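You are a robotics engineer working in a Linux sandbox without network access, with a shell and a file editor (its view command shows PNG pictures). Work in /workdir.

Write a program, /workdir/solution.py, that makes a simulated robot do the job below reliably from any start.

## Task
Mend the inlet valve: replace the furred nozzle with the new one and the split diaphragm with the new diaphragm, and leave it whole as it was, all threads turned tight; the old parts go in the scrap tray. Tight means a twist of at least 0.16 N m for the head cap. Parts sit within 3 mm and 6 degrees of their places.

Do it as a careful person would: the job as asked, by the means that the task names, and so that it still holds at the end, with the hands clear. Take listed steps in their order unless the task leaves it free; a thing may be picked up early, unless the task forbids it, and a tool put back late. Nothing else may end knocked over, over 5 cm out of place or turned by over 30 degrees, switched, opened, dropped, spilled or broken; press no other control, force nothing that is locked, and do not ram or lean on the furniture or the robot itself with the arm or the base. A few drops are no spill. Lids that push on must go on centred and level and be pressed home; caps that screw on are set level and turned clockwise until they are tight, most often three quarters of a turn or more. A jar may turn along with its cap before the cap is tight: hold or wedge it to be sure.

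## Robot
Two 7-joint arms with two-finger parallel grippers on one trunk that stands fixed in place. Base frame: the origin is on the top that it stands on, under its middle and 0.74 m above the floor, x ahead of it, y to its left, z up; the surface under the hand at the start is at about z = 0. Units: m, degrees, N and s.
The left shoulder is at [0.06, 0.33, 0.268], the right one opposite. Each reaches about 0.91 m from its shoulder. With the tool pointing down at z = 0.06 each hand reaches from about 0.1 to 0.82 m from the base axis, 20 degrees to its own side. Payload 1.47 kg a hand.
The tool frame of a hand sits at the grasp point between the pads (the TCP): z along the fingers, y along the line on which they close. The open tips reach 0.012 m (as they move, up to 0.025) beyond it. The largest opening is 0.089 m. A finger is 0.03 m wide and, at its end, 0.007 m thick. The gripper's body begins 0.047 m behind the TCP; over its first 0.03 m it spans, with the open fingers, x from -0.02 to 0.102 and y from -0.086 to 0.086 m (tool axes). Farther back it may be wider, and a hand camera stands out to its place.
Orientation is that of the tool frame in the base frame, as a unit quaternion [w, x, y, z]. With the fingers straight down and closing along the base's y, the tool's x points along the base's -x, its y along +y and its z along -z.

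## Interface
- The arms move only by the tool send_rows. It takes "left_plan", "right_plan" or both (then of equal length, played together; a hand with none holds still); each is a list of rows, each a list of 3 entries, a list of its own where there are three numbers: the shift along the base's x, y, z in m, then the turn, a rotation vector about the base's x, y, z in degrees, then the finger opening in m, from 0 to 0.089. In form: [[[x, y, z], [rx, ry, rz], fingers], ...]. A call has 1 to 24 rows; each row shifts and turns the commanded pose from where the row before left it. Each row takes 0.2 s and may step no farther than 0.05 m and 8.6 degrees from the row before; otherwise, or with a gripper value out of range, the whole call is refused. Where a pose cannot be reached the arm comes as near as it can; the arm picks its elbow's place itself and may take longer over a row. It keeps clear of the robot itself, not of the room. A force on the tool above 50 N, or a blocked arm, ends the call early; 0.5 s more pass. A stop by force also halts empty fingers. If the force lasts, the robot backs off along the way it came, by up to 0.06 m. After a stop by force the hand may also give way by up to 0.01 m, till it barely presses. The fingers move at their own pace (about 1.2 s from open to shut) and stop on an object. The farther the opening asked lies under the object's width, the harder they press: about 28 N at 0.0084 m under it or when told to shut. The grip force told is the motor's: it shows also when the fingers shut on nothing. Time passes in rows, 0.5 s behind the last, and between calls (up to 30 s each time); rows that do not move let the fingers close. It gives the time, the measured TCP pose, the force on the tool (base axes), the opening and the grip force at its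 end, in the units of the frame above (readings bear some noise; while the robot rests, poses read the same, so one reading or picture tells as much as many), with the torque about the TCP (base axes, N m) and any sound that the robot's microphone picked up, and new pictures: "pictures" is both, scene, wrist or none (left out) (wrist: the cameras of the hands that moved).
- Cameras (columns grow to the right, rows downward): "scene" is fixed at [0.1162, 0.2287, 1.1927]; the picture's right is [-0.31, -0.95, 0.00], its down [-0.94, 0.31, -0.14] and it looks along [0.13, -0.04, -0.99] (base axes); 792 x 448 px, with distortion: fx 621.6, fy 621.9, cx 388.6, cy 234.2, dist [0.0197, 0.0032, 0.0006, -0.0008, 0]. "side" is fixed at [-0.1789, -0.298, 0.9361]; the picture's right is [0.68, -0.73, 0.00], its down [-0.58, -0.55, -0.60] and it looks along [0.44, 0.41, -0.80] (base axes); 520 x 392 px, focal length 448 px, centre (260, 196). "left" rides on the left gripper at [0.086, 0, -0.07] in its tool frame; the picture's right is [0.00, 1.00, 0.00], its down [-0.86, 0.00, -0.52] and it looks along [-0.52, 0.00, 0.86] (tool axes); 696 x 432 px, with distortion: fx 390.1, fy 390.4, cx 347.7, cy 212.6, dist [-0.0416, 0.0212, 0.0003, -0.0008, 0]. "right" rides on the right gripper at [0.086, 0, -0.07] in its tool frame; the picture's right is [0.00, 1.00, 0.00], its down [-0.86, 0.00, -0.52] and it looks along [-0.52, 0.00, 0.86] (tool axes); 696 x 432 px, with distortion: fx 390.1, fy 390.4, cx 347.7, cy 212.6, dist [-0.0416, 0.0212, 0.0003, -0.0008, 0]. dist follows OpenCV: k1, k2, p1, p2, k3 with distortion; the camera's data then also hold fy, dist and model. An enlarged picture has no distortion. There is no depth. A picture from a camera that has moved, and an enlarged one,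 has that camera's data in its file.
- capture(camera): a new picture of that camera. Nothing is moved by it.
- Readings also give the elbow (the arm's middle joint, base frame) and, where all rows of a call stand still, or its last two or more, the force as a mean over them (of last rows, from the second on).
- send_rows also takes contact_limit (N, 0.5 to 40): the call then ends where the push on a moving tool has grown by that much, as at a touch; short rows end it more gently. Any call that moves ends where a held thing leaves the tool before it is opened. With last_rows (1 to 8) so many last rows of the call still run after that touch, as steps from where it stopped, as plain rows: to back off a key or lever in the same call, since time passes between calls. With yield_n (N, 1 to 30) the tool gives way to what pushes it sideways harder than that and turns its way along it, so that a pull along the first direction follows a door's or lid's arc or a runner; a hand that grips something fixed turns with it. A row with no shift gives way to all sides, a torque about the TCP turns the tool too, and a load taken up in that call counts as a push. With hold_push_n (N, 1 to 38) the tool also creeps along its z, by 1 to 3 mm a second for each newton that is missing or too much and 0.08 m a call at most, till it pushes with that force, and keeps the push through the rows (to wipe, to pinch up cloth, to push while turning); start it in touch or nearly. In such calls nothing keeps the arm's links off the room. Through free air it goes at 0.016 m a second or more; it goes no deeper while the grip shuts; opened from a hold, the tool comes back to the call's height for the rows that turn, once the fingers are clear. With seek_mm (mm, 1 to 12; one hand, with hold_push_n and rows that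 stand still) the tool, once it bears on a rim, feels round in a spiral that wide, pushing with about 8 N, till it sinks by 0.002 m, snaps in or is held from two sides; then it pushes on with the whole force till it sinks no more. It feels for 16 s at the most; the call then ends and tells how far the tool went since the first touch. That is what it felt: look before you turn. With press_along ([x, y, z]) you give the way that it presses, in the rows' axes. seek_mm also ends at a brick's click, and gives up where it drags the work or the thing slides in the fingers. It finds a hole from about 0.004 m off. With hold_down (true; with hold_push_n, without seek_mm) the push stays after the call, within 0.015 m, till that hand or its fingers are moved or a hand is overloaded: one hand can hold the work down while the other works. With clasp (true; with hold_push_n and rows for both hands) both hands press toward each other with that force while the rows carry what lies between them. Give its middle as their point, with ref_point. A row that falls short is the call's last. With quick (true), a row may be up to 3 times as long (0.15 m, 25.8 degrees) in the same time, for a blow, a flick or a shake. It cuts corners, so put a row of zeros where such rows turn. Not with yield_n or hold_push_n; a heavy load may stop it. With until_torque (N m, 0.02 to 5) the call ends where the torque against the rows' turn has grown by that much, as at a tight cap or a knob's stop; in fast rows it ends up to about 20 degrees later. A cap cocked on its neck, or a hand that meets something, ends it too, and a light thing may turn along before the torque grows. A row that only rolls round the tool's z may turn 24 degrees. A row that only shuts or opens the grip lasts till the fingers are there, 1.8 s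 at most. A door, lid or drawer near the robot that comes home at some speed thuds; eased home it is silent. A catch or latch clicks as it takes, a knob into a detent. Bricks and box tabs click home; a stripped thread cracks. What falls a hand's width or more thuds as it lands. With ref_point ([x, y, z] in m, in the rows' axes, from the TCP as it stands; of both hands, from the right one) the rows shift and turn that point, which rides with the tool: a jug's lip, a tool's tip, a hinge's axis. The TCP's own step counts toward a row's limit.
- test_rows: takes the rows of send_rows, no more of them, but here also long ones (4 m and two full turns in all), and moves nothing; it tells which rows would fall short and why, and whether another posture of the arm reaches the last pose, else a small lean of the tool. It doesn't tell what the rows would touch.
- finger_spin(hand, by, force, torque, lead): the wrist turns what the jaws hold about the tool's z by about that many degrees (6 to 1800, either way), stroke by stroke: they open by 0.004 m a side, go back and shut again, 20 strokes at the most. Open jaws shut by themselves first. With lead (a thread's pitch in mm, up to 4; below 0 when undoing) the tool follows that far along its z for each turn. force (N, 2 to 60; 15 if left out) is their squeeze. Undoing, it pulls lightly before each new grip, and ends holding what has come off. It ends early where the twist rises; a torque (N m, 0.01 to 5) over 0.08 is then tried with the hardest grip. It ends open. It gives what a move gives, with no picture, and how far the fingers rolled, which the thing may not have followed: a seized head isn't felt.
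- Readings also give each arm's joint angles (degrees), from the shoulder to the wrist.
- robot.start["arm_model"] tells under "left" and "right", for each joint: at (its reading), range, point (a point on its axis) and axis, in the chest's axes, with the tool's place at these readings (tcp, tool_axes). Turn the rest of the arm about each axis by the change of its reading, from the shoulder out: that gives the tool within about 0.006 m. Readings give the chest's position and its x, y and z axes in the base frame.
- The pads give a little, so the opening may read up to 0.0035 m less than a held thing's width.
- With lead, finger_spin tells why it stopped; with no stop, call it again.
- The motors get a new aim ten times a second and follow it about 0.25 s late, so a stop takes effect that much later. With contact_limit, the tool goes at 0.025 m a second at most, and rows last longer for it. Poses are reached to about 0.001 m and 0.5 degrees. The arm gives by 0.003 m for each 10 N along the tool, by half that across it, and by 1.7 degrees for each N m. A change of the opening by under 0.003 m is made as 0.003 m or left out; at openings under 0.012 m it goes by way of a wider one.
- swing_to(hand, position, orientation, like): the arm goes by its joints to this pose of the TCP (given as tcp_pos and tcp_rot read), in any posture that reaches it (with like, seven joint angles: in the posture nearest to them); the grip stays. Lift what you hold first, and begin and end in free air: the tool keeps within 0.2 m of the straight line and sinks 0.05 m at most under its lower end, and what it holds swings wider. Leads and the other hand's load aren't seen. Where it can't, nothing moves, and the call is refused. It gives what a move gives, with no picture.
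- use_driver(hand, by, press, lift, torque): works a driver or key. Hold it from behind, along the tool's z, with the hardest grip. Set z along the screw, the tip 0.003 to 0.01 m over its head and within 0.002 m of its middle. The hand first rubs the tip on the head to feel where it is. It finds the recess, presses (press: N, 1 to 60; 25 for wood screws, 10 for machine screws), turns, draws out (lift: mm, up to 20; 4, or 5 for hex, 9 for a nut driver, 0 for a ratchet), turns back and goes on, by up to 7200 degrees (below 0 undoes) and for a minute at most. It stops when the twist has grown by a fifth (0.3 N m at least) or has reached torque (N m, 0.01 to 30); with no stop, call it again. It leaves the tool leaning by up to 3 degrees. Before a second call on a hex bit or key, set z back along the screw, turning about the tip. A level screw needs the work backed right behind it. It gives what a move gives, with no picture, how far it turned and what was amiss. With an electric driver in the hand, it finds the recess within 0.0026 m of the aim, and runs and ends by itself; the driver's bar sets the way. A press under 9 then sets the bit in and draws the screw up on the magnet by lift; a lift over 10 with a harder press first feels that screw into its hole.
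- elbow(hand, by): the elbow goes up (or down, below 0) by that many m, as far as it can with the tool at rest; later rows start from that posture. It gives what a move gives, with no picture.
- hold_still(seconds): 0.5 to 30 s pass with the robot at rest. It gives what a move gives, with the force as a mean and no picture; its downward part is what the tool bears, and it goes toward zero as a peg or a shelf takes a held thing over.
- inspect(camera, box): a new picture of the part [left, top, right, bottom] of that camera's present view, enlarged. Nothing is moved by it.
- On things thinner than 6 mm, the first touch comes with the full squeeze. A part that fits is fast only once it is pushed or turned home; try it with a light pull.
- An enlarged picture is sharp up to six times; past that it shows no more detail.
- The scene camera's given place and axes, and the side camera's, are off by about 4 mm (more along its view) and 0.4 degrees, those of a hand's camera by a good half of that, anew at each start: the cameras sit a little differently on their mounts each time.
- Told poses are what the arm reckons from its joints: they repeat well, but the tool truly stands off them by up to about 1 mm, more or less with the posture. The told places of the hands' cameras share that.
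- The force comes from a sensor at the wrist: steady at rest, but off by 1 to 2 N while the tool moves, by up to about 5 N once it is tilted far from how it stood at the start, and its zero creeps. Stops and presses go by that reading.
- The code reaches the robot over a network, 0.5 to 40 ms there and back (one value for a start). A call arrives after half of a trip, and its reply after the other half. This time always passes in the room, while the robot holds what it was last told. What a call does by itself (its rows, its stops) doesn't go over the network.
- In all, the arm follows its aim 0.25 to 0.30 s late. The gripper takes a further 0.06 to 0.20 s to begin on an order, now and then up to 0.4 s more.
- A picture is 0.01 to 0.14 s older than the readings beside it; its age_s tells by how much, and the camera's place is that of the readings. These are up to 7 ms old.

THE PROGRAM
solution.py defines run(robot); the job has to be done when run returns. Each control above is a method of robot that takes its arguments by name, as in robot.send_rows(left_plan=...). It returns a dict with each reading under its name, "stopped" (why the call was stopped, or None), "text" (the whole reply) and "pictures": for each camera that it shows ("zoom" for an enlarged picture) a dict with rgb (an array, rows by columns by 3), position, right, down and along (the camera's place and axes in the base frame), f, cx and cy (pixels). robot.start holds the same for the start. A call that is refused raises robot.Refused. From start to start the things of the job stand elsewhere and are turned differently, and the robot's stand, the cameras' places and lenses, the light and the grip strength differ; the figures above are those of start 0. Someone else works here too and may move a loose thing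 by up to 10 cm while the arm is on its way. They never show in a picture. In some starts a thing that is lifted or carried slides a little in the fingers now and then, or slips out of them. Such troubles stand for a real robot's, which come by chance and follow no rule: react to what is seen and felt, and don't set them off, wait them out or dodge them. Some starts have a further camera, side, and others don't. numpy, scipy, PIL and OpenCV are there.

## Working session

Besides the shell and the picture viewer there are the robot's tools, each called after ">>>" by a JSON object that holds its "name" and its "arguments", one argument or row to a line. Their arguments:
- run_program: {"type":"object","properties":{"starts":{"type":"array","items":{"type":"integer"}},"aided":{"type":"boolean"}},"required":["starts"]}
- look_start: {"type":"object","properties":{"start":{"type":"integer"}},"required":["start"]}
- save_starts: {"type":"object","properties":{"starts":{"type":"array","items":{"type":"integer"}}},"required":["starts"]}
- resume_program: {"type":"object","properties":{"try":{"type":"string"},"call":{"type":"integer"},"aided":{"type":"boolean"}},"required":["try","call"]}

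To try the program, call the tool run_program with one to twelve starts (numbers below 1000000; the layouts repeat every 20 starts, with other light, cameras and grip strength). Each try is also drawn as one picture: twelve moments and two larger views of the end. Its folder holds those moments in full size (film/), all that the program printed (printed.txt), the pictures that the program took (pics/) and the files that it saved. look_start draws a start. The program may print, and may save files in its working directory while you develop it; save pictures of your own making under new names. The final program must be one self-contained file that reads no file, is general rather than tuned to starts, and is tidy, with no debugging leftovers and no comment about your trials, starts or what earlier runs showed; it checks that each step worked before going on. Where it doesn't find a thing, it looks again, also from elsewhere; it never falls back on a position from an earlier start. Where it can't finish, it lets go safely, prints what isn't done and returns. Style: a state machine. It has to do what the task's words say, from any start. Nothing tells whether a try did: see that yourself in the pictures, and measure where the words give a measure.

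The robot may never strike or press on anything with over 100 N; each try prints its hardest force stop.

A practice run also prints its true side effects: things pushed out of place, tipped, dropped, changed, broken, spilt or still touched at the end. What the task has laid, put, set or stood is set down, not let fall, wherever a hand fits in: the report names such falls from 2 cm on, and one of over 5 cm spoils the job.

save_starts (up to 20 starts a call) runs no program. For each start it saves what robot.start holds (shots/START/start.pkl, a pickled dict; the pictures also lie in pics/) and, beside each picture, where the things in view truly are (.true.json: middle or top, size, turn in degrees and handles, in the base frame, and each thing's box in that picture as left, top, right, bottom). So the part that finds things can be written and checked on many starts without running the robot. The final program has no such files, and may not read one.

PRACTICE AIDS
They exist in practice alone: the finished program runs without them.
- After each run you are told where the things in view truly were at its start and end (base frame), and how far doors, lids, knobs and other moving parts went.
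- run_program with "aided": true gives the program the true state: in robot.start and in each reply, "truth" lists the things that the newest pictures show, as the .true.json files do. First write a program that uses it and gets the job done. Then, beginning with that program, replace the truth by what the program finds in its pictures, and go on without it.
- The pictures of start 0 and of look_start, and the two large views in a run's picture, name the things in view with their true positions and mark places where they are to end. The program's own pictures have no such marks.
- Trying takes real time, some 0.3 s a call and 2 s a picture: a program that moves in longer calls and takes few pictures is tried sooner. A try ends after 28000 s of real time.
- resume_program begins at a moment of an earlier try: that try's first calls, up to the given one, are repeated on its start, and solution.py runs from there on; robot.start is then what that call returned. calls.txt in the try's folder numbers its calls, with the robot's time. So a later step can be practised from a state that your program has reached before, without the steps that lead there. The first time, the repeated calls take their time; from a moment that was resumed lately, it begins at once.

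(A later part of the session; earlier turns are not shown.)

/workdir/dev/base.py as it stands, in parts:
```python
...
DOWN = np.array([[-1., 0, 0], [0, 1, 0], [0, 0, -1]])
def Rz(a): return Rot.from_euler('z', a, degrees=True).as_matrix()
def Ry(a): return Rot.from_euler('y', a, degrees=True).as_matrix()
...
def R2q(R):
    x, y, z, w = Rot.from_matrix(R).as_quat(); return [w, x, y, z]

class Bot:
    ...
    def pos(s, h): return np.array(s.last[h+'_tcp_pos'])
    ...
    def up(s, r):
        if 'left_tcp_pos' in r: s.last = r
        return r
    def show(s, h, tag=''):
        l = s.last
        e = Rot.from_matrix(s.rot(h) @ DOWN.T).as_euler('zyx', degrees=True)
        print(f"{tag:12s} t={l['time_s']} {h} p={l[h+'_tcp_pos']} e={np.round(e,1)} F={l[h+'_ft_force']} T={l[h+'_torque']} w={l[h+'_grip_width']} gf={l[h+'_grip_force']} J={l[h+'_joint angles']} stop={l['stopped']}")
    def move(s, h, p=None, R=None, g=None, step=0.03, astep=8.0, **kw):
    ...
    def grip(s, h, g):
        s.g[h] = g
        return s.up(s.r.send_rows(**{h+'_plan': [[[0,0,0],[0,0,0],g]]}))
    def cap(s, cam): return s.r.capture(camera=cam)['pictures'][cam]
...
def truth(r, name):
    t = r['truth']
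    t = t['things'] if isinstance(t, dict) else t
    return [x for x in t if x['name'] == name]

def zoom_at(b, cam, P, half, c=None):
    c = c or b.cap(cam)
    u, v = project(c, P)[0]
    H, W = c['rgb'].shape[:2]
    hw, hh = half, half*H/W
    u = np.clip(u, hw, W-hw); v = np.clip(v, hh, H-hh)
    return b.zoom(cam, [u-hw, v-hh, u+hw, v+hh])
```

```bash
cd /workdir/runs/003_start0; grep -v ^STOP printed.txt | cut -c1-130 | head -45; ls pics | grep png | tr '\n' ' '
cat > /workdir/dev/mont.py <<'EOF'
import sys, cv2, numpy as np, glob
# usage: mont.py dir cols scale n1 n2 ...
d=sys.argv[1]; cols=int(sys.argv[2]); sc=float(sys.argv[3])
ims=[]
for n in sys.argv[4:]:
    f=sorted(glob.glob(f'{d}/{n}*.png')) or sorted(glob.glob(f'{d}/pics/{int(n):03d}_*.png'))
    im=cv2.imread(f[0]); im=cv2.resize(im,(int(696*sc),int(432*sc)),interpolation=cv2.INTER_AREA)
    cv2.putText(im,f[0].split('/')[-1],(4,14),0,0.45,(0,255,255),1); ims.append(im)
while len(ims)%cols: ims.append(ims[0]*0)
cv2.imwrite('/tmp/a.png',np.vstack([np.hstack(ims[i:i+cols]) for i in range(0,len(ims),cols)]))
EOF
```

```text
             t=2.2 right p=[0.4491, -0.2499, 0.4002] e=[ 0.1  0.1 -0. ] F=[0.0, -0.1, -0.3] T=[0.0, 0.01, 0.01] w=0.0888 gf=0.1 J=
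             t=6.1 left p=[0.4606, 0.4502, 0.3402] e=[  0.1 -15.1  -0.2] F=[0.1, 0.0, 0.1] T=[0.0, 0.03, 0.0] w=0.0888 gf=0.0 J=[-
             t=8.1 left p=[0.2997, 0.5499, 0.3997] e=[-0.1 -0.2 -0.2] F=[0.1, -0.1, -0.1] T=[0.01, 0.01, 0.01] w=0.0888 gf=0.1 J=[
             t=10.9 right p=[0.4498, -0.1195, 0.0992] e=[ 0.1  0.2 -0.2] F=[-0.3, 0.0, -0.5] T=[-0.01, -0.05, 0.01] w=0.0888 gf=0.
pre          t=12.8 right p=[0.4497, -0.1211, 0.0327] e=[ 0.1  0.1 -0.1] F=[-0.2, -0.2, -0.3] T=[0.02, -0.04, 0.02] w=0.0888 gf=0.
touch 0.089  t=17.9 right p=[0.4502, -0.1208, 0.012] e=[ 0.1  0.1 -0.1] F=[0.2, 0.2, 0.4] T=[-0.04, -0.01, 0.02] w=0.0888 gf=0.1 J
time_s: 17.9
left_tcp_pos: [0.3001, 0.5498, 0.3994]
left_tcp_rot: [0.001, 0.0, 1.0, -0.002]
left_ft_force: [0.2, -0.2, -0.1]
left_torque: [0.01, 0.03, 0.01]
left_grip_width: 0.0888
left_grip_force: 0.1
left_joint angles: [-89.6, -34.3, 30.6, 113.9, 17.0, 96.4, 118.3]
left_elbow: [0.086, 0.2018, 0.536]
right_tcp_pos: [0.4502, -0.1208, 0.012]
right_tcp_rot: [-0.001, -0.001, 1.0, -0.001]
right_ft_force: [0.2, 0.2, 0.4]
right_torque: [-0.04, -0.01, 0.02]
right_grip_width: 0.0888
right_grip_force: 0.1
right_joint angles: [15.0, 19.1, 12.5, 134.4, -9.0, 27.4, -145.3]
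right_elbow: [0.196, -0.2819, 0.5281]
right joints allow a turn about the tool's z of: [360.0, -70.0]
chest position: [0.0, 0.0001, 0.2681]
chest axes: [[1.0, 0.0, 0.0], [0.0, 1.0, 0.0], [0.0, 0.0, 1.0]]
stopped in row 23 (right hand): the force on the tool changed by as much as was asked; the commanded pose now lies on the row's li
pre          t=19.9 right p=[0.4493, -0.1199, 0.0314] e=[ 0.1  0.1 -0.1] F=[0.0, 0.1, -0.4] T=[-0.02, -0.01, 0.01] w=0.0701 gf=0.0
touch 0.07   t=23.6 right p=[0.4499, -0.1197, 0.0183] e=[ 0.1  0.1 -0.1] F=[0.0, 0.1, 0.1] T=[-0.02, -0.01, 0.03] w=0.0701 gf=0.4 
pre          t=25.7 right p=[0.4499, -0.1206, 0.0321] e=[ 0.1  0.2 -0.1] F=[-0.1, -0.1, -0.4] T=[0.02, -0.01, 0.02] w=0.0547 gf=0.
touch 0.055  t=28.7 right p=[0.4503, -0.1205, 0.0217] e=[ 0.1  0.2 -0.1] F=[-0.3, 0.0, 0.4] T=[-0.02, -0.01, 0.02] w=0.0547 gf=0.0
pre          t=30.8 right p=[0.4499, -0.1193, 0.0321] e=[ 0.1  0.2 -0.1] F=[0.1, -0.1, -0.3] T=[0.02, 0.01, 0.01] w=0.0401 gf=0.1 
touch 0.04   t=33.4 right p=[0.4499, -0.1199, 0.0238] e=[ 0.1  0.2 -0.1] F=[-0.3, 0.2, 0.3] T=[-0.05, -0.01, 0.03] w=0.0401 gf=0.0
pre          t=35.5 right p=[0.4496, -0.1198, 0.0317] e=[ 0.1  0.2 -0.1] F=[0.0, 0.3, -0.2] T=[-0.06, -0.01, 0.01] w=0.03 gf=0.1 J
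touch 0.03   t=38.0 right p=[0.4499, -0.12, 0.0246] e=[ 0.1  0.2 -0.1] F=[-0.2, 0.0, 0.4] T=[-0.01, -0.01, 0.03] w=0.03 gf=0.0 J=[
pre          t=40.0 right p=[0.4497, -0.1199, 0.0324] e=[ 0.1  0.2 -0.1] F=[-0.2, 0.3, -0.3] T=[-0.05, -0.04, 0.0] w=0.0199 gf=0.1
touch 0.02   t=42.4 right p=[0.4501, -0.1196, 0.0248] e=[ 0.1  0.2 -0.1] F=[0.1, 0.3, 0.0] T=[-0.04, 0.0, 0.01] w=0.0199 gf=0.1 J=
pre          t=44.4 right p=[0.4497, -0.1208, 0.0323] e=[ 0.1  0.2 -0.1] F=[-0.1, 0.2, -0.2] T=[-0.02, -0.02, 0.01] w=0.0127 gf=0.
touch 0.013  t=46.9 right p=[0.4498, -0.1205, 0.025] e=[ 0.1  0.2 -0.1] F=[-0.1, 0.3, 0.3] T=[-0.04, 0.02, 0.02] w=0.0127 gf=0.0 J
pre          t=48.9 right p=[0.45, -0.1197, 0.0314] e=[ 0.1  0.3 -0.1] F=[0.0, 0.0, -0.4] T=[0.0, 0.0, 0.01] w=0.0 gf=22.7 J=[13.2
touch 0.0    t=51.4 right p=[0.45, -0.1197, 0.0238] e=[ 0.1  0.3 -0.1] F=[0.0, 0.3, 0.3] T=[-0.03, -0.03, 0.03] w=0.0 gf=22.7 J=[1
             t=56.5 right p=[0.3309, 0.1314, 0.2701] e=[ 0.   0.  -0.5] F=[-0.1, 0.6, 0.2] T=[-0.07, -0.02, 0.03] w=0.0883 gf=0.1 
             t=57.7 right p=[0.3, 0.1148, 0.2199] e=[ 0.1 -0.  -0.3] F=[0.1, 0.3, -0.2] T=[-0.05, 0.01, 0.03] w=0.0883 gf=0.0 J=[2
             t=58.6 right p=[0.27, 0.1152, 0.2193] e=[ 0.1 -0.  -0.3] F=[0.0, 0.7, -0.1] T=[-0.1, 0.0, 0.02] w=0.0883 gf=0.1 J=[30
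             t=60.4 right p=[0.2705, 0.1148, 0.1609] e=[ -0.2 -44.8   0. ] F=[0.1, 0.3, -0.1] T=[0.0, 0.0, -0.02] w=0.0883 gf=0.0 
000_left.png 000_right.png 000_scene.png 000_side.png 005_left.png 006_zoom.png 007_zoom.png 013_right.png 018_right.png 023_right.png 028_right.png 033_right.png 038_right.png 042_right.png 047_right.png 052_right.png 053_zoom.png 055_right.png 056_zoom.png 060_right.png 061_zoom.png 062_right.png 063_zoom.png 068_right.png 069_zoom.png 071_right.png 072_zoom.png 
```

```bash
cd /workdir; python3 dev/mont.py runs/003_start0 2 1 6 7 53 56 61 63 69 72
```

```text
(no output)
```

View /tmp/a.png

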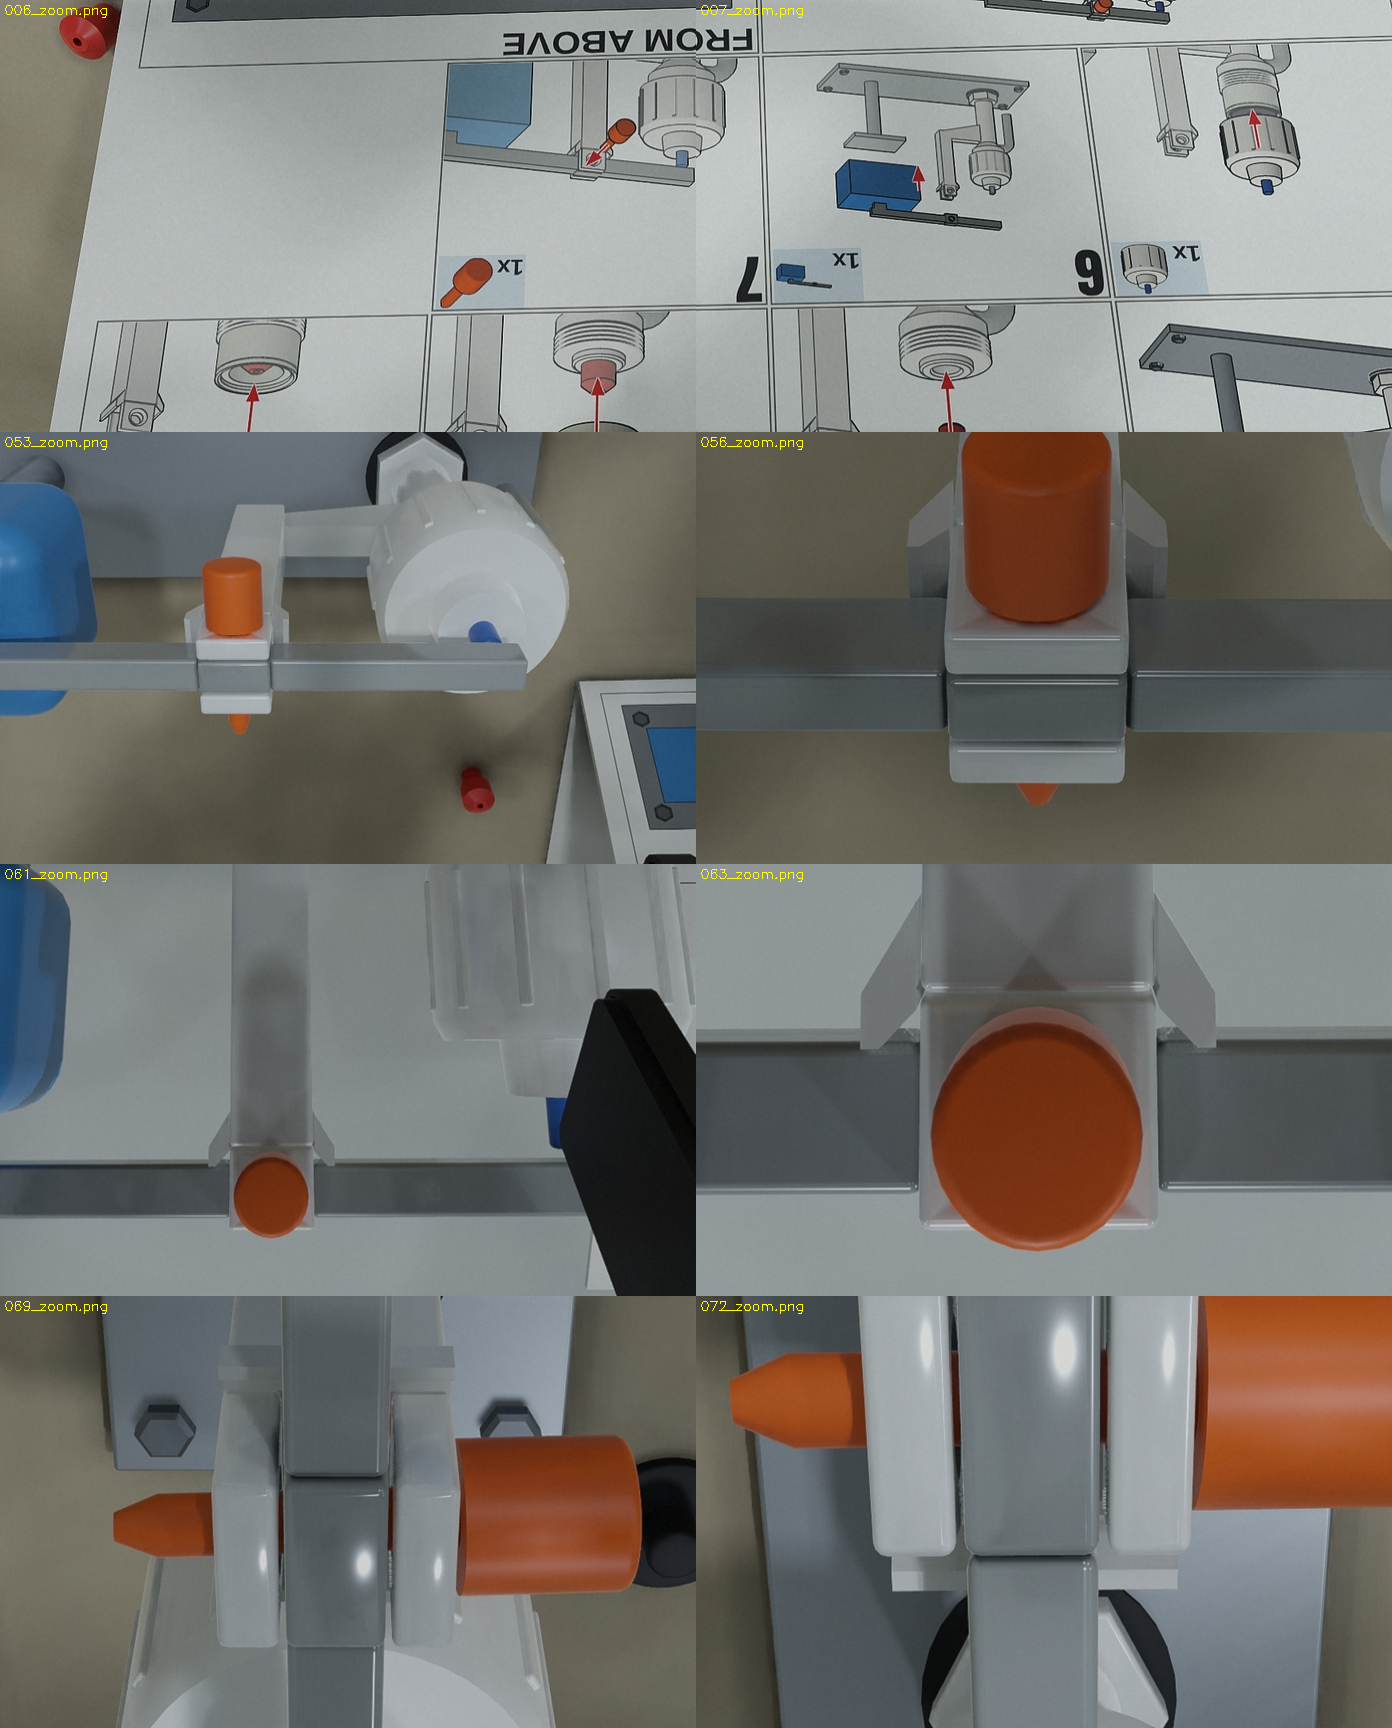

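```bash
cd /workdir; cat > dev/e3.py <<'EOF'
def run(robot):
    b = Bot(robot)
    h='right'
    b.move(h, [0.45, -0.1, 0.37], Rz(-90)@DOWN); b.show(h)
    b.move(h, [0.45, -0.1, 0.25]); b.show(h)
    b.move('left', [0.30, 0.40, 0.40], DOWN)
    R = Rz(-90)@Ry(-59)@DOWN
    r=b.up(robot.swing_to(hand='left', position=[0.45,0.15,0.36], orientation=R2q(R))); b.show('left')
    for g in (0.089,0.055,0.03,0.013):
        b.grip(h,g); b.cap('left')
    b.grip(h,0.055)
    b.move(h, None, DOWN); b.cap('left')
    b.up(robot.swing_to(hand='left', position=[0.25,0.55,0.42], orientation=R2q(Rz(90)@DOWN))); b.show('left')
    b.move(h, [0.304,0.115,0.26], DOWN, g=0.03); 
    b.move(h, [0.304,0.115,0.197], DOWN); b.show(h)
    b.cap(h)
    b.grip(h,0.0); b.show(h,'grip pin')
    b.cap(h)
    for i in range(7):
        b.move(h, [0.304-0.005*(i+1),0.115,0.197], DOWN, step=0.002); b.show(h,'pull')
    c=b.cap(h); zoom_at(b,h,b.pos(h)+[0.02,0,-0.02],100,c)
    b.move(h, [0.269,0.115,0.23], DOWN)
    zoom_at(b,h,[0.32,0.115,0.177],70)
    b.move(h, [0.22,0.0,0.23], DOWN)
    b.move(h, [0.20,0.0,0.04], DOWN)
    b.move(h, [0.20,0.0,0.02], DOWN, step=0.001, contact_limit=2); b.show(h,'pin down')
    b.grip(h,0.03); print(truth(robot.capture(camera=h),'pivot pin'))
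    b.move(h, [0.20,0.0,0.25], DOWN); print(truth(robot.capture(camera=h),'pivot pin'))
    b.move(h, [0.33,0.03,0.25], Rz(-90)@DOWN, g=0.075)
    b.move(h, [0.33,0.03,0.155], Rz(-90)@DOWN); b.show(h)
    b.cap(h)
    b.grip(h,0.044); b.show(h,'grip float')
    print(truth(robot.capture(camera=h),'float arm'))
    b.move(h, [0.33,0.03,0.175], Rz(-90)@DOWN, step=0.004); b.show(h)
    b.move(h, [0.33,0.03,0.22], Rz(-90)@DOWN); b.show(h)
    print(truth(robot.capture(camera=h),'float arm'))
    b.move(h, [0.45,-0.1,0.22], Rz(-90)@DOWN); b.show(h)
    b.move(h, [0.45,-0.1,0.055], Rz(-90)@DOWN); b.show(h)
    b.move(h, [0.45,-0.1,0.03], Rz(-90)@DOWN, step=0.001, contact_limit=2); b.show(h,'float down')
    b.grip(h,0.075)
    b.move(h, [0.45,-0.1,0.25], Rz(-90)@DOWN); b.show(h)
    print(truth(robot.capture(camera=h),'float arm'))
    b.move(h, [0.33,0.16,0.25], Rz(-90)@DOWN); b.show(h)
    zoom_at(b,h,[0.33,0.15,0.16],170)
    b.move(h, [0.33,0.175,0.25], Rz(-90)@DOWN); b.show(h)
EOF
cat dev/base.py dev/e3.py > solution.py
```

```text
(no output)
```

>>> {"name": "run_program", "arguments": {
  "starts": [0],
  "aided": true
}}

```text
start 0: the program ran to its end; ended at 68 s after 58 calls; force stops 0; side effects: none; picture: runs/004_start0/film.png
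truly, at the start (base frame, m): new nozzle middle [0.488, 0.216, 0.014], turned -126.0 degrees; new diaphragm middle [0.261, 0.242, 0.007], turned 151.0 degrees; float arm middle [0.33, 0.077, 0.147], turned -90.0 degrees; pivot pin middle [0.327, 0.115, 0.177], turned -90.0 degrees; head cap middle [0.33, 0.175, 0.141], turned -90.0 degrees; scrap tray top [0.253, -0.18, 0.004], turned -87.0 degrees
truly, at the end (base frame, m): new nozzle middle [0.488, 0.216, 0.014], turned -126.0 degrees; new diaphragm middle [0.261, 0.242, 0.007], turned 151.0 degrees; float arm middle [0.45, -0.051, 0.037], turned -90.0 degrees; pivot pin middle [0.224, -0.001, 0.007], turned -90.0 degrees; head cap middle [0.33, 0.175, 0.141], turned -90.0 degrees; scrap tray top [0.253, -0.18, 0.004], turned -87.0 degrees; spares block middle [0.267, 0.379, 0.009], turned -100.0 degrees; leaflet middle [0.519, 0.473, 0.133], turned -89.0 degrees; scrap tray middle [0.253, -0.18, 0.015], turned -87.0 degrees
 J=[20.9, 1.6, 32.3, 128.1, -0.8, 50.5, -36.6] stop=None
grip float   t=52.2 right p=[0.3304, 0.0292, 0.1549] e=[-90.2   0.2   0.2] F=[0.0, -0.2, 0.1] T=[-0.01, 0.02, 0.02] w=0.054 gf=24.7 J=[20.8, 1.7, 32.3, 128.0, -0.9, 50.5, -36.2] stop=None
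[{'name': 'float arm', 'centre': [0.331, 0.077, 0.147], 'size': [0.208, 0.054, 0.074], 'yaw': -90.0, 'tilt': 0, 'foot_top_z': [0.11, 0.184]}]
             t=53.9 right p=[0.3298, 0.0304, 0.1758] e=[-89.7  -0.4  -0.1] F=[0.1, 0.3, -0.7] T=[-0.04, 0.03, 0.01] w=0.054 gf=25.4 J=[20.9, -0.4, 32.3, 126.4, -0.1, 53.7, -37.0] stop=None
             t=54.9 right p=[0.33, 0.0293, 0.2188] e=[-90.3   0.2  -0.2] F=[0.1, 0.2, -0.5] T=[-0.04, 0.02, 0.01] w=0.054 gf=25.2 J=[20.7, -3.5, 31.7, 121.8, 2.1, 61.4, -38.2] stop=None
[{'name': 'float arm', 'centre': [0.33, 0.077, 0.21], 'size': [0.208, 0.054, 0.074], 'yaw': -90.0, 'tilt': 0, 'foot_top_z': [0.173, 0.248]}]
             t=56.8 right p=[0.4503, -0.1001, 0.2202] e=[-89.8  -0.1   0.1] F=[0.1, 0.2, -0.4] T=[-0.03, 0.0, 0.0] w=0.054 gf=24.6 J=[10.8, -2.8, 19.5, 121.3, 1.0, 61.3, -60.3] stop=None
             t=58.5 right p=[0.4493, -0.0996, 0.0556] e=[-89.8  -0.1  -0.1] F=[0.3, 0.2, -0.6] T=[-0.04, 0.04, 0.02] w=0.054 gf=25.1 J=[12.3, 14.0, 18.1, 132.2, -7.8, 34.6, -53.7] stop=None
STOP stopped in row 12 (right hand): the force on the tool changed by as much as was asked; the commanded pose now lies on the row's line, as far along as the tool got
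float down   t=61.5 right p=[0.4498, -0.0993, 0.0451] e=[-89.8  -0.1   0.1] F=[0.1, 0.3, -0.1] T=[0.0, 0.02, 0.0] w=0.054 gf=24.4 J=[12.5, 15.6, 17.7, 132.2, -8.7, 33.1, -53.1] stop=stopped in row 12 (right hand): the force on the tool changed by as much as was asked; the commanded pose now lies on the row's line, as far along as the tool got
             t=64.6 right p=[0.4493, -0.1007, 0.2502] e=[-90.4  -0.    0.3] F=[0.3, 0.2, 0.1] T=[-0.03, 0.05, 0.02] w=0.0751 gf=0.1 J=[10.3, -4.5, 19.4, 118.0, 1.9, 66.1, -60.7] stop=None
[{'name': 'float arm', 'centre': [0.45, -0.051, 0.037], 'size': [0.208, 0.054, 0.074], 'yaw': -90.0, 'tilt': 0, 'foot_top_z': [0.0, 0.074]}]
             t=67.3 right p=[0.3306, 0.1609, 0.2505] e=[-89.9   0.   -0. ] F=[0.1, 0.0, 0.1] T=[-0.03, 0.02, 0.01] w=0.0751 gf=0.0 J=[33.0, 19.6, 33.7, 91.5, -11.3, 72.3, -21.5] stop=None
             t=68.1 right p=[0.3306, 0.1747, 0.2504] e=[-89.9  -0.   -0.2] F=[0.0, 0.5, -0.1] T=[-0.08, -0.02, 0.02] w=0.0751 gf=0.1 J=[34.9, 22.5, 33.5, 87.8, -12.7, 73.6, -20.1] stop=None
```

```bash
cd /workdir/runs/004_start0; grep -v ^STOP printed.txt | sed 's/ J=.*//' | cut -c1-170 | head -32; ls pics | grep png | tr '\n' ' '; tail -1 calls.txt
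```

```text
             t=3.0 right p=[0.4505, -0.1004, 0.3699] e=[-89.8  -0.2   0. ] F=[-0.1, 0.1, -0.3] T=[-0.02, -0.02, 0.02] w=0.0888 gf=0.0
             t=4.4 right p=[0.4498, -0.0992, 0.2497] e=[-89.8  -0.2   0. ] F=[0.1, 0.2, -0.1] T=[-0.03, 0.01, 0.02] w=0.0888 gf=0.0
             t=8.9 left p=[0.4499, 0.1496, 0.3599] e=[-90.1   0.  -58.6] F=[0.2, -0.2, -0.1] T=[0.0, 0.04, -0.05] w=0.0888 gf=0.2
             t=22.0 left p=[0.25, 0.5503, 0.4196] e=[89.9 -0.1  0.1] F=[0.0, -0.4, 0.0] T=[0.06, -0.01, 0.01] w=0.0888 gf=0.0
             t=25.5 right p=[0.3037, 0.1151, 0.1973] e=[-0.1  0.1  0.2] F=[0.0, 0.2, -0.1] T=[-0.02, 0.02, 0.0] w=0.03 gf=0.0
grip pin     t=26.9 right p=[0.3036, 0.115, 0.1971] e=[-0.1  0.1  0.2] F=[0.0, 0.1, -0.1] T=[-0.03, 0.01, 0.01] w=0.0127 gf=27.4
pull         t=28.1 right p=[0.3001, 0.1148, 0.197] e=[-0.   0.1  0.1] F=[0.2, 0.0, -0.1] T=[-0.03, 0.03, 0.01] w=0.0127 gf=27.3
pull         t=29.4 right p=[0.2938, 0.115, 0.1964] e=[-0.1  0.1  0.1] F=[0.6, -1.6, 0.0] T=[-0.04, -0.02, -0.04] w=0.0127 gf=28.1
pull         t=30.6 right p=[0.2889, 0.1154, 0.1971] e=[-0.1 -0.2 -0.6] F=[-0.1, -1.2, 0.1] T=[-0.06, 0.03, -0.03] w=0.0127 gf=28.2
pull         t=31.7 right p=[0.2841, 0.115, 0.1971] e=[-0.   0.2  0.3] F=[0.4, 0.1, -0.1] T=[-0.04, 0.05, 0.01] w=0.0127 gf=28.4
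pull         t=32.9 right p=[0.2788, 0.1144, 0.1969] e=[0.1 0.1 0.3] F=[0.0, 0.0, -0.2] T=[-0.01, -0.01, 0.02] w=0.0127 gf=27.6
pull         t=34.0 right p=[0.2739, 0.1153, 0.197] e=[ 0.1 -0.1 -0.3] F=[-0.1, 0.0, 0.0] T=[-0.02, -0.01, 0.02] w=0.0127 gf=27.6
pull         t=35.2 right p=[0.2692, 0.1154, 0.1972] e=[ 0.1 -0.1 -0.3] F=[0.0, 0.1, -0.1] T=[-0.01, 0.0, 0.02] w=0.0127 gf=28.2
pin down     t=43.1 right p=[0.2001, -0.0, 0.0279] e=[ 0.2 -0.2 -0.2] F=[-0.2, 0.2, 0.2] T=[-0.02, 0.0, 0.02] w=0.0127 gf=28.1
[{'name': 'pivot pin', 'centre': [0.224, -0.001, 0.007], 'size': [0.013, 0.013, 0.042], 'yaw': -90.0, 'tilt': 90, 'foot_top_z': [-0.001, 0.015]}]
[{'name': 'pivot pin', 'centre': [0.224, -0.001, 0.007], 'size': [0.013, 0.013, 0.042], 'yaw': -90.0, 'tilt': 90, 'foot_top_z': [-0.001, 0.015]}]
             t=50.8 right p=[0.3295, 0.0299, 0.1554] e=[-89.7   0.1   0.2] F=[-0.1, 0.3, 0.1] T=[-0.04, -0.03, 0.03] w=0.0751 gf=0.0
grip float   t=52.2 right p=[0.3304, 0.0292, 0.1549] e=[-90.2   0.2   0.2] F=[0.0, -0.2, 0.1] T=[-0.01, 0.02, 0.02] w=0.054 gf=24.7
[{'name': 'float arm', 'centre': [0.331, 0.077, 0.147], 'size': [0.208, 0.054, 0.074], 'yaw': -90.0, 'tilt': 0, 'foot_top_z': [0.11, 0.184]}]
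             t=53.9 right p=[0.3298, 0.0304, 0.1758] e=[-89.7  -0.4  -0.1] F=[0.1, 0.3, -0.7] T=[-0.04, 0.03, 0.01] w=0.054 gf=25.4
             t=54.9 right p=[0.33, 0.0293, 0.2188] e=[-90.3   0.2  -0.2] F=[0.1, 0.2, -0.5] T=[-0.04, 0.02, 0.01] w=0.054 gf=25.2
[{'name': 'float arm', 'centre': [0.33, 0.077, 0.21], 'size': [0.208, 0.054, 0.074], 'yaw': -90.0, 'tilt': 0, 'foot_top_z': [0.173, 0.248]}]
             t=56.8 right p=[0.4503, -0.1001, 0.2202] e=[-89.8  -0.1   0.1] F=[0.1, 0.2, -0.4] T=[-0.03, 0.0, 0.0] w=0.054 gf=24.6
             t=58.5 right p=[0.4493, -0.0996, 0.0556] e=[-89.8  -0.1  -0.1] F=[0.3, 0.2, -0.6] T=[-0.04, 0.04, 0.02] w=0.054 gf=25.1
float down   t=61.5 right p=[0.4498, -0.0993, 0.0451] e=[-89.8  -0.1   0.1] F=[0.1, 0.3, -0.1] T=[0.0, 0.02, 0.0] w=0.054 gf=24.4
             t=64.6 right p=[0.4493, -0.1007, 0.2502] e=[-90.4  -0.    0.3] F=[0.3, 0.2, 0.1] T=[-0.03, 0.05, 0.02] w=0.0751 gf=0.1
[{'name': 'float arm', 'centre': [0.45, -0.051, 0.037], 'size': [0.208, 0.054, 0.074], 'yaw': -90.0, 'tilt': 0, 'foot_top_z': [0.0, 0.074]}]
             t=67.3 right p=[0.3306, 0.1609, 0.2505] e=[-89.9   0.   -0. ] F=[0.1, 0.0, 0.1] T=[-0.03, 0.02, 0.01] w=0.0751 gf=0.0
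             t=68.1 right p=[0.3306, 0.1747, 0.2504] e=[-89.9  -0.   -0.2] F=[0.0, 0.5, -0.1] T=[-0.08, -0.02, 0.02] w=0.0751 gf=0.1
000_left.png 000_right.png 000_scene.png 000_side.png 007_left.png 009_left.png 012_left.png 014_left.png 018_left.png 023_right.png 025_right.png 035_right.png 036_zoom.png 038_right.png 039_zoom.png 045_right.png 047_right.png 051_right.png 053_right.png 057_right.png 064_right.png 067_right.png 068_zoom.png 58 68.1 s send_rows
```

```bash
cd /workdir; python3 dev/mont.py runs/004_start0 2 1 9 14 18 35 39 51 57 68
```

```text
(no output)
```

View /tmp/a.png

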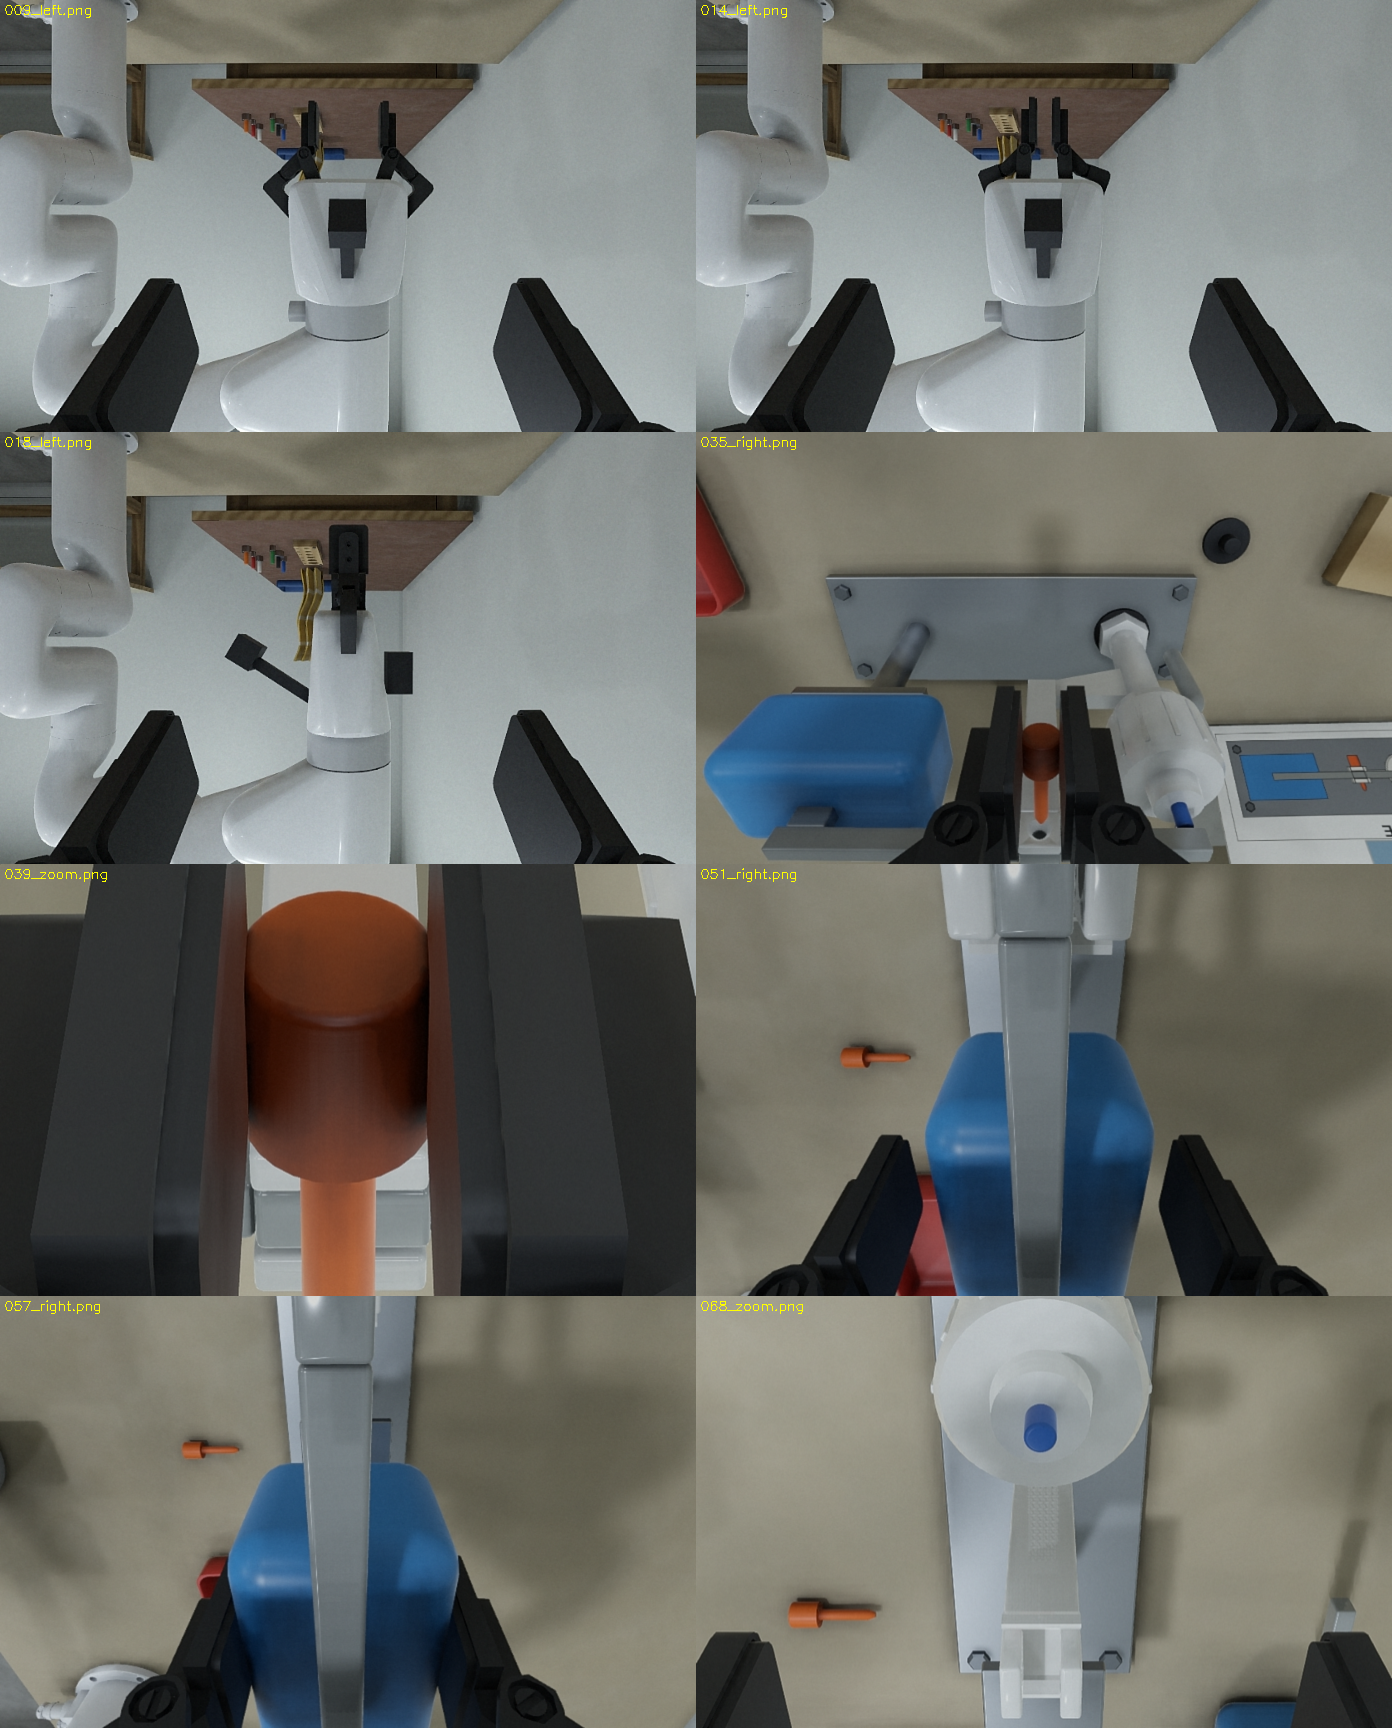

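```bash
cd /workdir; cat > dev/e4.py <<'EOF'
def run(robot):
    b = Bot(robot); h='right'
    z=0.154
    b.move(h, [0.33,0.175,0.22], Rz(-135)@DOWN, g=0.066)
    b.move(h, [0.33,0.175,z], Rz(-135)@DOWN); b.show(h)
    b.cap(h)
    for k in range(12):
        b.grip(h,0.04); b.show(h,'grip')
        for a in ((-125,-115,-90,-45) if k==0 else (-45,)):
            b.move(h,[0.33,0.175,z+0.0005*(a+135)/90],Rz(a)@DOWN); b.show(h,'turn')
        z+=0.0005
        t=truth(robot.capture(camera=h),'head cap'); print(t)
        b.move(h,[0.33,0.175,z+0.002],Rz(-45)@DOWN); b.show(h,'pull')
        if b.last[h+'_ft_force'][2]>-1.5 and k>1: print('free'); break
        b.move(h,[0.33,0.175,z],Rz(-45)@DOWN)
        b.grip(h,0.062)
        b.move(h,[0.33,0.175,z],Rz(-135)@DOWN)
EOF
cat dev/base.py dev/e4.py > solution.py
```

```text
(no output)
```

>>> {"name": "resume_program", "arguments": {
  "try": "runs/004_start0",
  "call": 58,
  "aided": true
}}

```text
start 0: the program ran to its end; ended at 110 s after 31 calls; force stops 0; side effects: iv cap is still touched; picture: runs/005_start0/film.png
truly, at the start (base frame, m): new nozzle middle [0.488, 0.216, 0.014], turned -126.0 degrees; new diaphragm middle [0.261, 0.242, 0.007], turned 151.0 degrees; float arm middle [0.33, 0.077, 0.147], turned -90.0 degrees; pivot pin middle [0.327, 0.115, 0.177], turned -90.0 degrees; head cap middle [0.33, 0.175, 0.141], turned -90.0 degrees; scrap tray top [0.253, -0.18, 0.004], turned -87.0 degrees
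truly, at the end (base frame, m): new nozzle middle [0.488, 0.216, 0.014], turned -126.0 degrees; new diaphragm middle [0.261, 0.242, 0.007], turned 151.0 degrees; float arm middle [0.45, -0.051, 0.037], turned -90.0 degrees; pivot pin middle [0.224, -0.001, 0.007], turned -90.0 degrees; head cap middle [0.33, 0.175, 0.144], turned -88.0 degrees; scrap tray top [0.253, -0.18, 0.004], turned -87.0 degrees; spares block middle [0.267, 0.379, 0.009], turned -100.0 degrees; leaflet middle [0.519, 0.473, 0.133], turned -89.0 degrees; scrap tray middle [0.253, -0.18, 0.015], turned -87.0 degrees
.7] stop=None
[{'name': 'head cap', 'centre': [0.33, 0.175, 0.142], 'size': [0.051, 0.051, 0.058], 'yaw': 0.0, 'tilt': 0, 'foot_top_z': [0.113, 0.171]}]
pull         t=78.2 right p=[0.3295, 0.175, 0.1544] e=[-45.    0.   -0.1] F=[3.9, 4.9, -3.3] T=[-0.01, -0.07, 0.07] w=0.0509 gf=27.5 J=[28.5, 29.2, 40.3, 97.6, -21.1, 61.0, -59.4] stop=None
grip         t=84.8 right p=[0.3298, 0.1742, 0.158] e=[-135.1    0.3    0. ] F=[0.7, -0.5, 1.4] T=[-0.06, -0.03, 0.0] w=0.0509 gf=27.9 J=[40.6, 25.1, 25.0, 98.1, -11.8, 59.5, 24.6] stop=None
turn         t=87.8 right p=[0.3305, 0.1742, 0.1584] e=[-45.    0.1  -0.1] F=[-1.2, -7.3, 10.2] T=[-0.17, 0.08, -0.01] w=0.0509 gf=27.8 J=[28.6, 28.8, 39.9, 97.4, -20.3, 61.5, -60.2] stop=None
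[{'name': 'head cap', 'centre': [0.33, 0.175, 0.143], 'size': [0.051, 0.051, 0.058], 'yaw': 90.0, 'tilt': 0, 'foot_top_z': [0.113, 0.172]}]
pull         t=88.6 right p=[0.3304, 0.1742, 0.1583] e=[-44.9   0.1   0. ] F=[-0.4, -8.3, 11.9] T=[-0.33, 0.13, -0.01] w=0.0509 gf=27.9 J=[28.6, 28.6, 39.9, 97.7, -20.4, 61.1, -60.1] stop=None
grip         t=95.8 right p=[0.3305, 0.1751, 0.1487] e=[-135.8   -0.5   -0.3] F=[2.0, -3.4, 1.7] T=[-0.06, -0.02, 0.0] w=0.0509 gf=27.8 J=[42.0, 25.7, 23.5, 98.4, -12.3, 58.4, 25.7] stop=None
turn         t=98.7 right p=[0.3294, 0.1752, 0.1496] e=[-44.7  -0.1  -0.1] F=[3.8, 1.0, -10.1] T=[0.11, -0.27, -0.01] w=0.0509 gf=28.1 J=[29.6, 29.2, 38.9, 97.9, -20.7, 60.3, -60.0] stop=None
[{'name': 'head cap', 'centre': [0.33, 0.175, 0.143], 'size': [0.051, 0.051, 0.058], 'yaw': -179.0, 'tilt': 0, 'foot_top_z': [0.114, 0.173]}]
pull         t=99.5 right p=[0.3296, 0.1752, 0.1498] e=[-44.6   0.4  -0.2] F=[5.7, 7.9, -22.5] T=[0.15, -0.16, -0.01] w=0.0509 gf=27.4 J=[29.5, 29.5, 38.9, 97.5, -20.4, 60.8, -60.4] stop=None
grip         t=106.3 right p=[0.331, 0.176, 0.1684] e=[-135.3   -0.5   -0.4] F=[2.2, -1.8, 2.0] T=[0.02, 0.07, -0.01] w=0.0487 gf=23.3 J=[41.8, 24.7, 24.0, 96.6, -11.8, 61.3, 25.0] stop=None
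turn         t=109.4 right p=[0.329, 0.1757, 0.1691] e=[-45.1  -0.2  -0.1] F=[-3.6, -9.5, 21.9] T=[-0.35, 0.17, -0.06] w=0.0487 gf=23.4 J=[29.7, 27.7, 39.1, 96.6, -19.5, 62.6, -60.3] stop=None
[{'name': 'head cap', 'centre': [0.33, 0.175, 0.144], 'size': [0.051, 0.051, 0.058], 'yaw': -88.0, 'tilt': 0, 'foot_top_z': [0.115, 0.173]}]
pull         t=110.2 right p=[0.329, 0.1758, 0.1688] e=[-45.   -0.1  -0.3] F=[-6.5, -17.8, 39.4] T=[-0.72, 0.41, 0.0] w=0.0487 gf=23.5 J=[29.8, 28.0, 39.0, 96.3, -19.6, 62.9, -60.3] stop=None
free
```

```bash
cd /workdir; cat > dev/last.sh <<'EOF'
#!/bin/bash
d=$(ls -d /workdir/runs/* | tail -1); echo $d
grep -v ^STOP $d/printed.txt | sed 's/ J=.*stop=/ /; s/stopped in row/row/; s/(right hand).*//; s/(left hand).*//; s/ None$//' | cut -c1-${2:-170} | head -${1:-60}; ls $d/pics | grep png | sed 's/.png//' | tr '\n' ' '; tail -1 $d/calls.txt
EOF
chmod +x dev/last.sh; dev/last.sh
```

```text
/workdir/runs/005_start0
             t=71.0 right p=[0.3301, 0.1759, 0.1539] e=[-1.349e+02  1.000e-01 -1.000e-01] F=[0.0, 0.3, 0.2] T=[-0.05, -0.01, 0.02] w=0.066 gf=0.0
grip         t=72.4 right p=[0.3308, 0.1752, 0.1539] e=[-135.     0.    -0.3] F=[1.4, -1.7, 1.0] T=[-0.08, -0.02, 0.01] w=0.0509 gf=26.3
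turn         t=73.3 right p=[0.3306, 0.1752, 0.1539] e=[-125.6   -0.2   -0.2] F=[2.6, -1.0, 0.3] T=[0.01, -0.05, -0.23] w=0.0509 gf=27.1
turn         t=74.3 right p=[0.3305, 0.1751, 0.154] e=[-1.147e+02 -2.000e-01  1.000e-01] F=[5.0, 2.1, 0.0] T=[-0.14, -0.25, -0.11] w=0.0509 gf=26.4
turn         t=75.7 right p=[0.33, 0.1753, 0.1541] e=[-89.8   0.   -0. ] F=[5.3, 2.3, 0.0] T=[0.08, -0.28, 0.0] w=0.0509 gf=27.1
turn         t=77.4 right p=[0.3295, 0.1751, 0.1544] e=[-44.7   0.   -0.1] F=[3.9, 2.2, -0.2] T=[0.13, -0.09, -0.01] w=0.0509 gf=27.0
[{'name': 'head cap', 'centre': [0.33, 0.175, 0.142], 'size': [0.051, 0.051, 0.058], 'yaw': 0.0, 'tilt': 0, 'foot_top_z': [0.113, 0.171]}]
pull         t=78.2 right p=[0.3295, 0.175, 0.1544] e=[-45.    0.   -0.1] F=[3.9, 4.9, -3.3] T=[-0.01, -0.07, 0.07] w=0.0509 gf=27.5
grip         t=84.8 right p=[0.3298, 0.1742, 0.158] e=[-135.1    0.3    0. ] F=[0.7, -0.5, 1.4] T=[-0.06, -0.03, 0.0] w=0.0509 gf=27.9
turn         t=87.8 right p=[0.3305, 0.1742, 0.1584] e=[-45.    0.1  -0.1] F=[-1.2, -7.3, 10.2] T=[-0.17, 0.08, -0.01] w=0.0509 gf=27.8
[{'name': 'head cap', 'centre': [0.33, 0.175, 0.143], 'size': [0.051, 0.051, 0.058], 'yaw': 90.0, 'tilt': 0, 'foot_top_z': [0.113, 0.172]}]
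pull         t=88.6 right p=[0.3304, 0.1742, 0.1583] e=[-44.9   0.1   0. ] F=[-0.4, -8.3, 11.9] T=[-0.33, 0.13, -0.01] w=0.0509 gf=27.9
grip         t=95.8 right p=[0.3305, 0.1751, 0.1487] e=[-135.8   -0.5   -0.3] F=[2.0, -3.4, 1.7] T=[-0.06, -0.02, 0.0] w=0.0509 gf=27.8
turn         t=98.7 right p=[0.3294, 0.1752, 0.1496] e=[-44.7  -0.1  -0.1] F=[3.8, 1.0, -10.1] T=[0.11, -0.27, -0.01] w=0.0509 gf=28.1
[{'name': 'head cap', 'centre': [0.33, 0.175, 0.143], 'size': [0.051, 0.051, 0.058], 'yaw': -179.0, 'tilt': 0, 'foot_top_z': [0.114, 0.173]}]
pull         t=99.5 right p=[0.3296, 0.1752, 0.1498] e=[-44.6   0.4  -0.2] F=[5.7, 7.9, -22.5] T=[0.15, -0.16, -0.01] w=0.0509 gf=27.4
grip         t=106.3 right p=[0.331, 0.176, 0.1684] e=[-135.3   -0.5   -0.4] F=[2.2, -1.8, 2.0] T=[0.02, 0.07, -0.01] w=0.0487 gf=23.3
turn         t=109.4 right p=[0.329, 0.1757, 0.1691] e=[-45.1  -0.2  -0.1] F=[-3.6, -9.5, 21.9] T=[-0.35, 0.17, -0.06] w=0.0487 gf=23.4
[{'name': 'head cap', 'centre': [0.33, 0.175, 0.144], 'size': [0.051, 0.051, 0.058], 'yaw': -88.0, 'tilt': 0, 'foot_top_z': [0.115, 0.173]}]
pull         t=110.2 right p=[0.329, 0.1758, 0.1688] e=[-45.   -0.1  -0.3] F=[-6.5, -17.8, 39.4] T=[-0.72, 0.41, 0.0] w=0.0487 gf=23.5
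free
073_right 081_right 089_right 098_right 107_right 89 110.2 s send_rows
```

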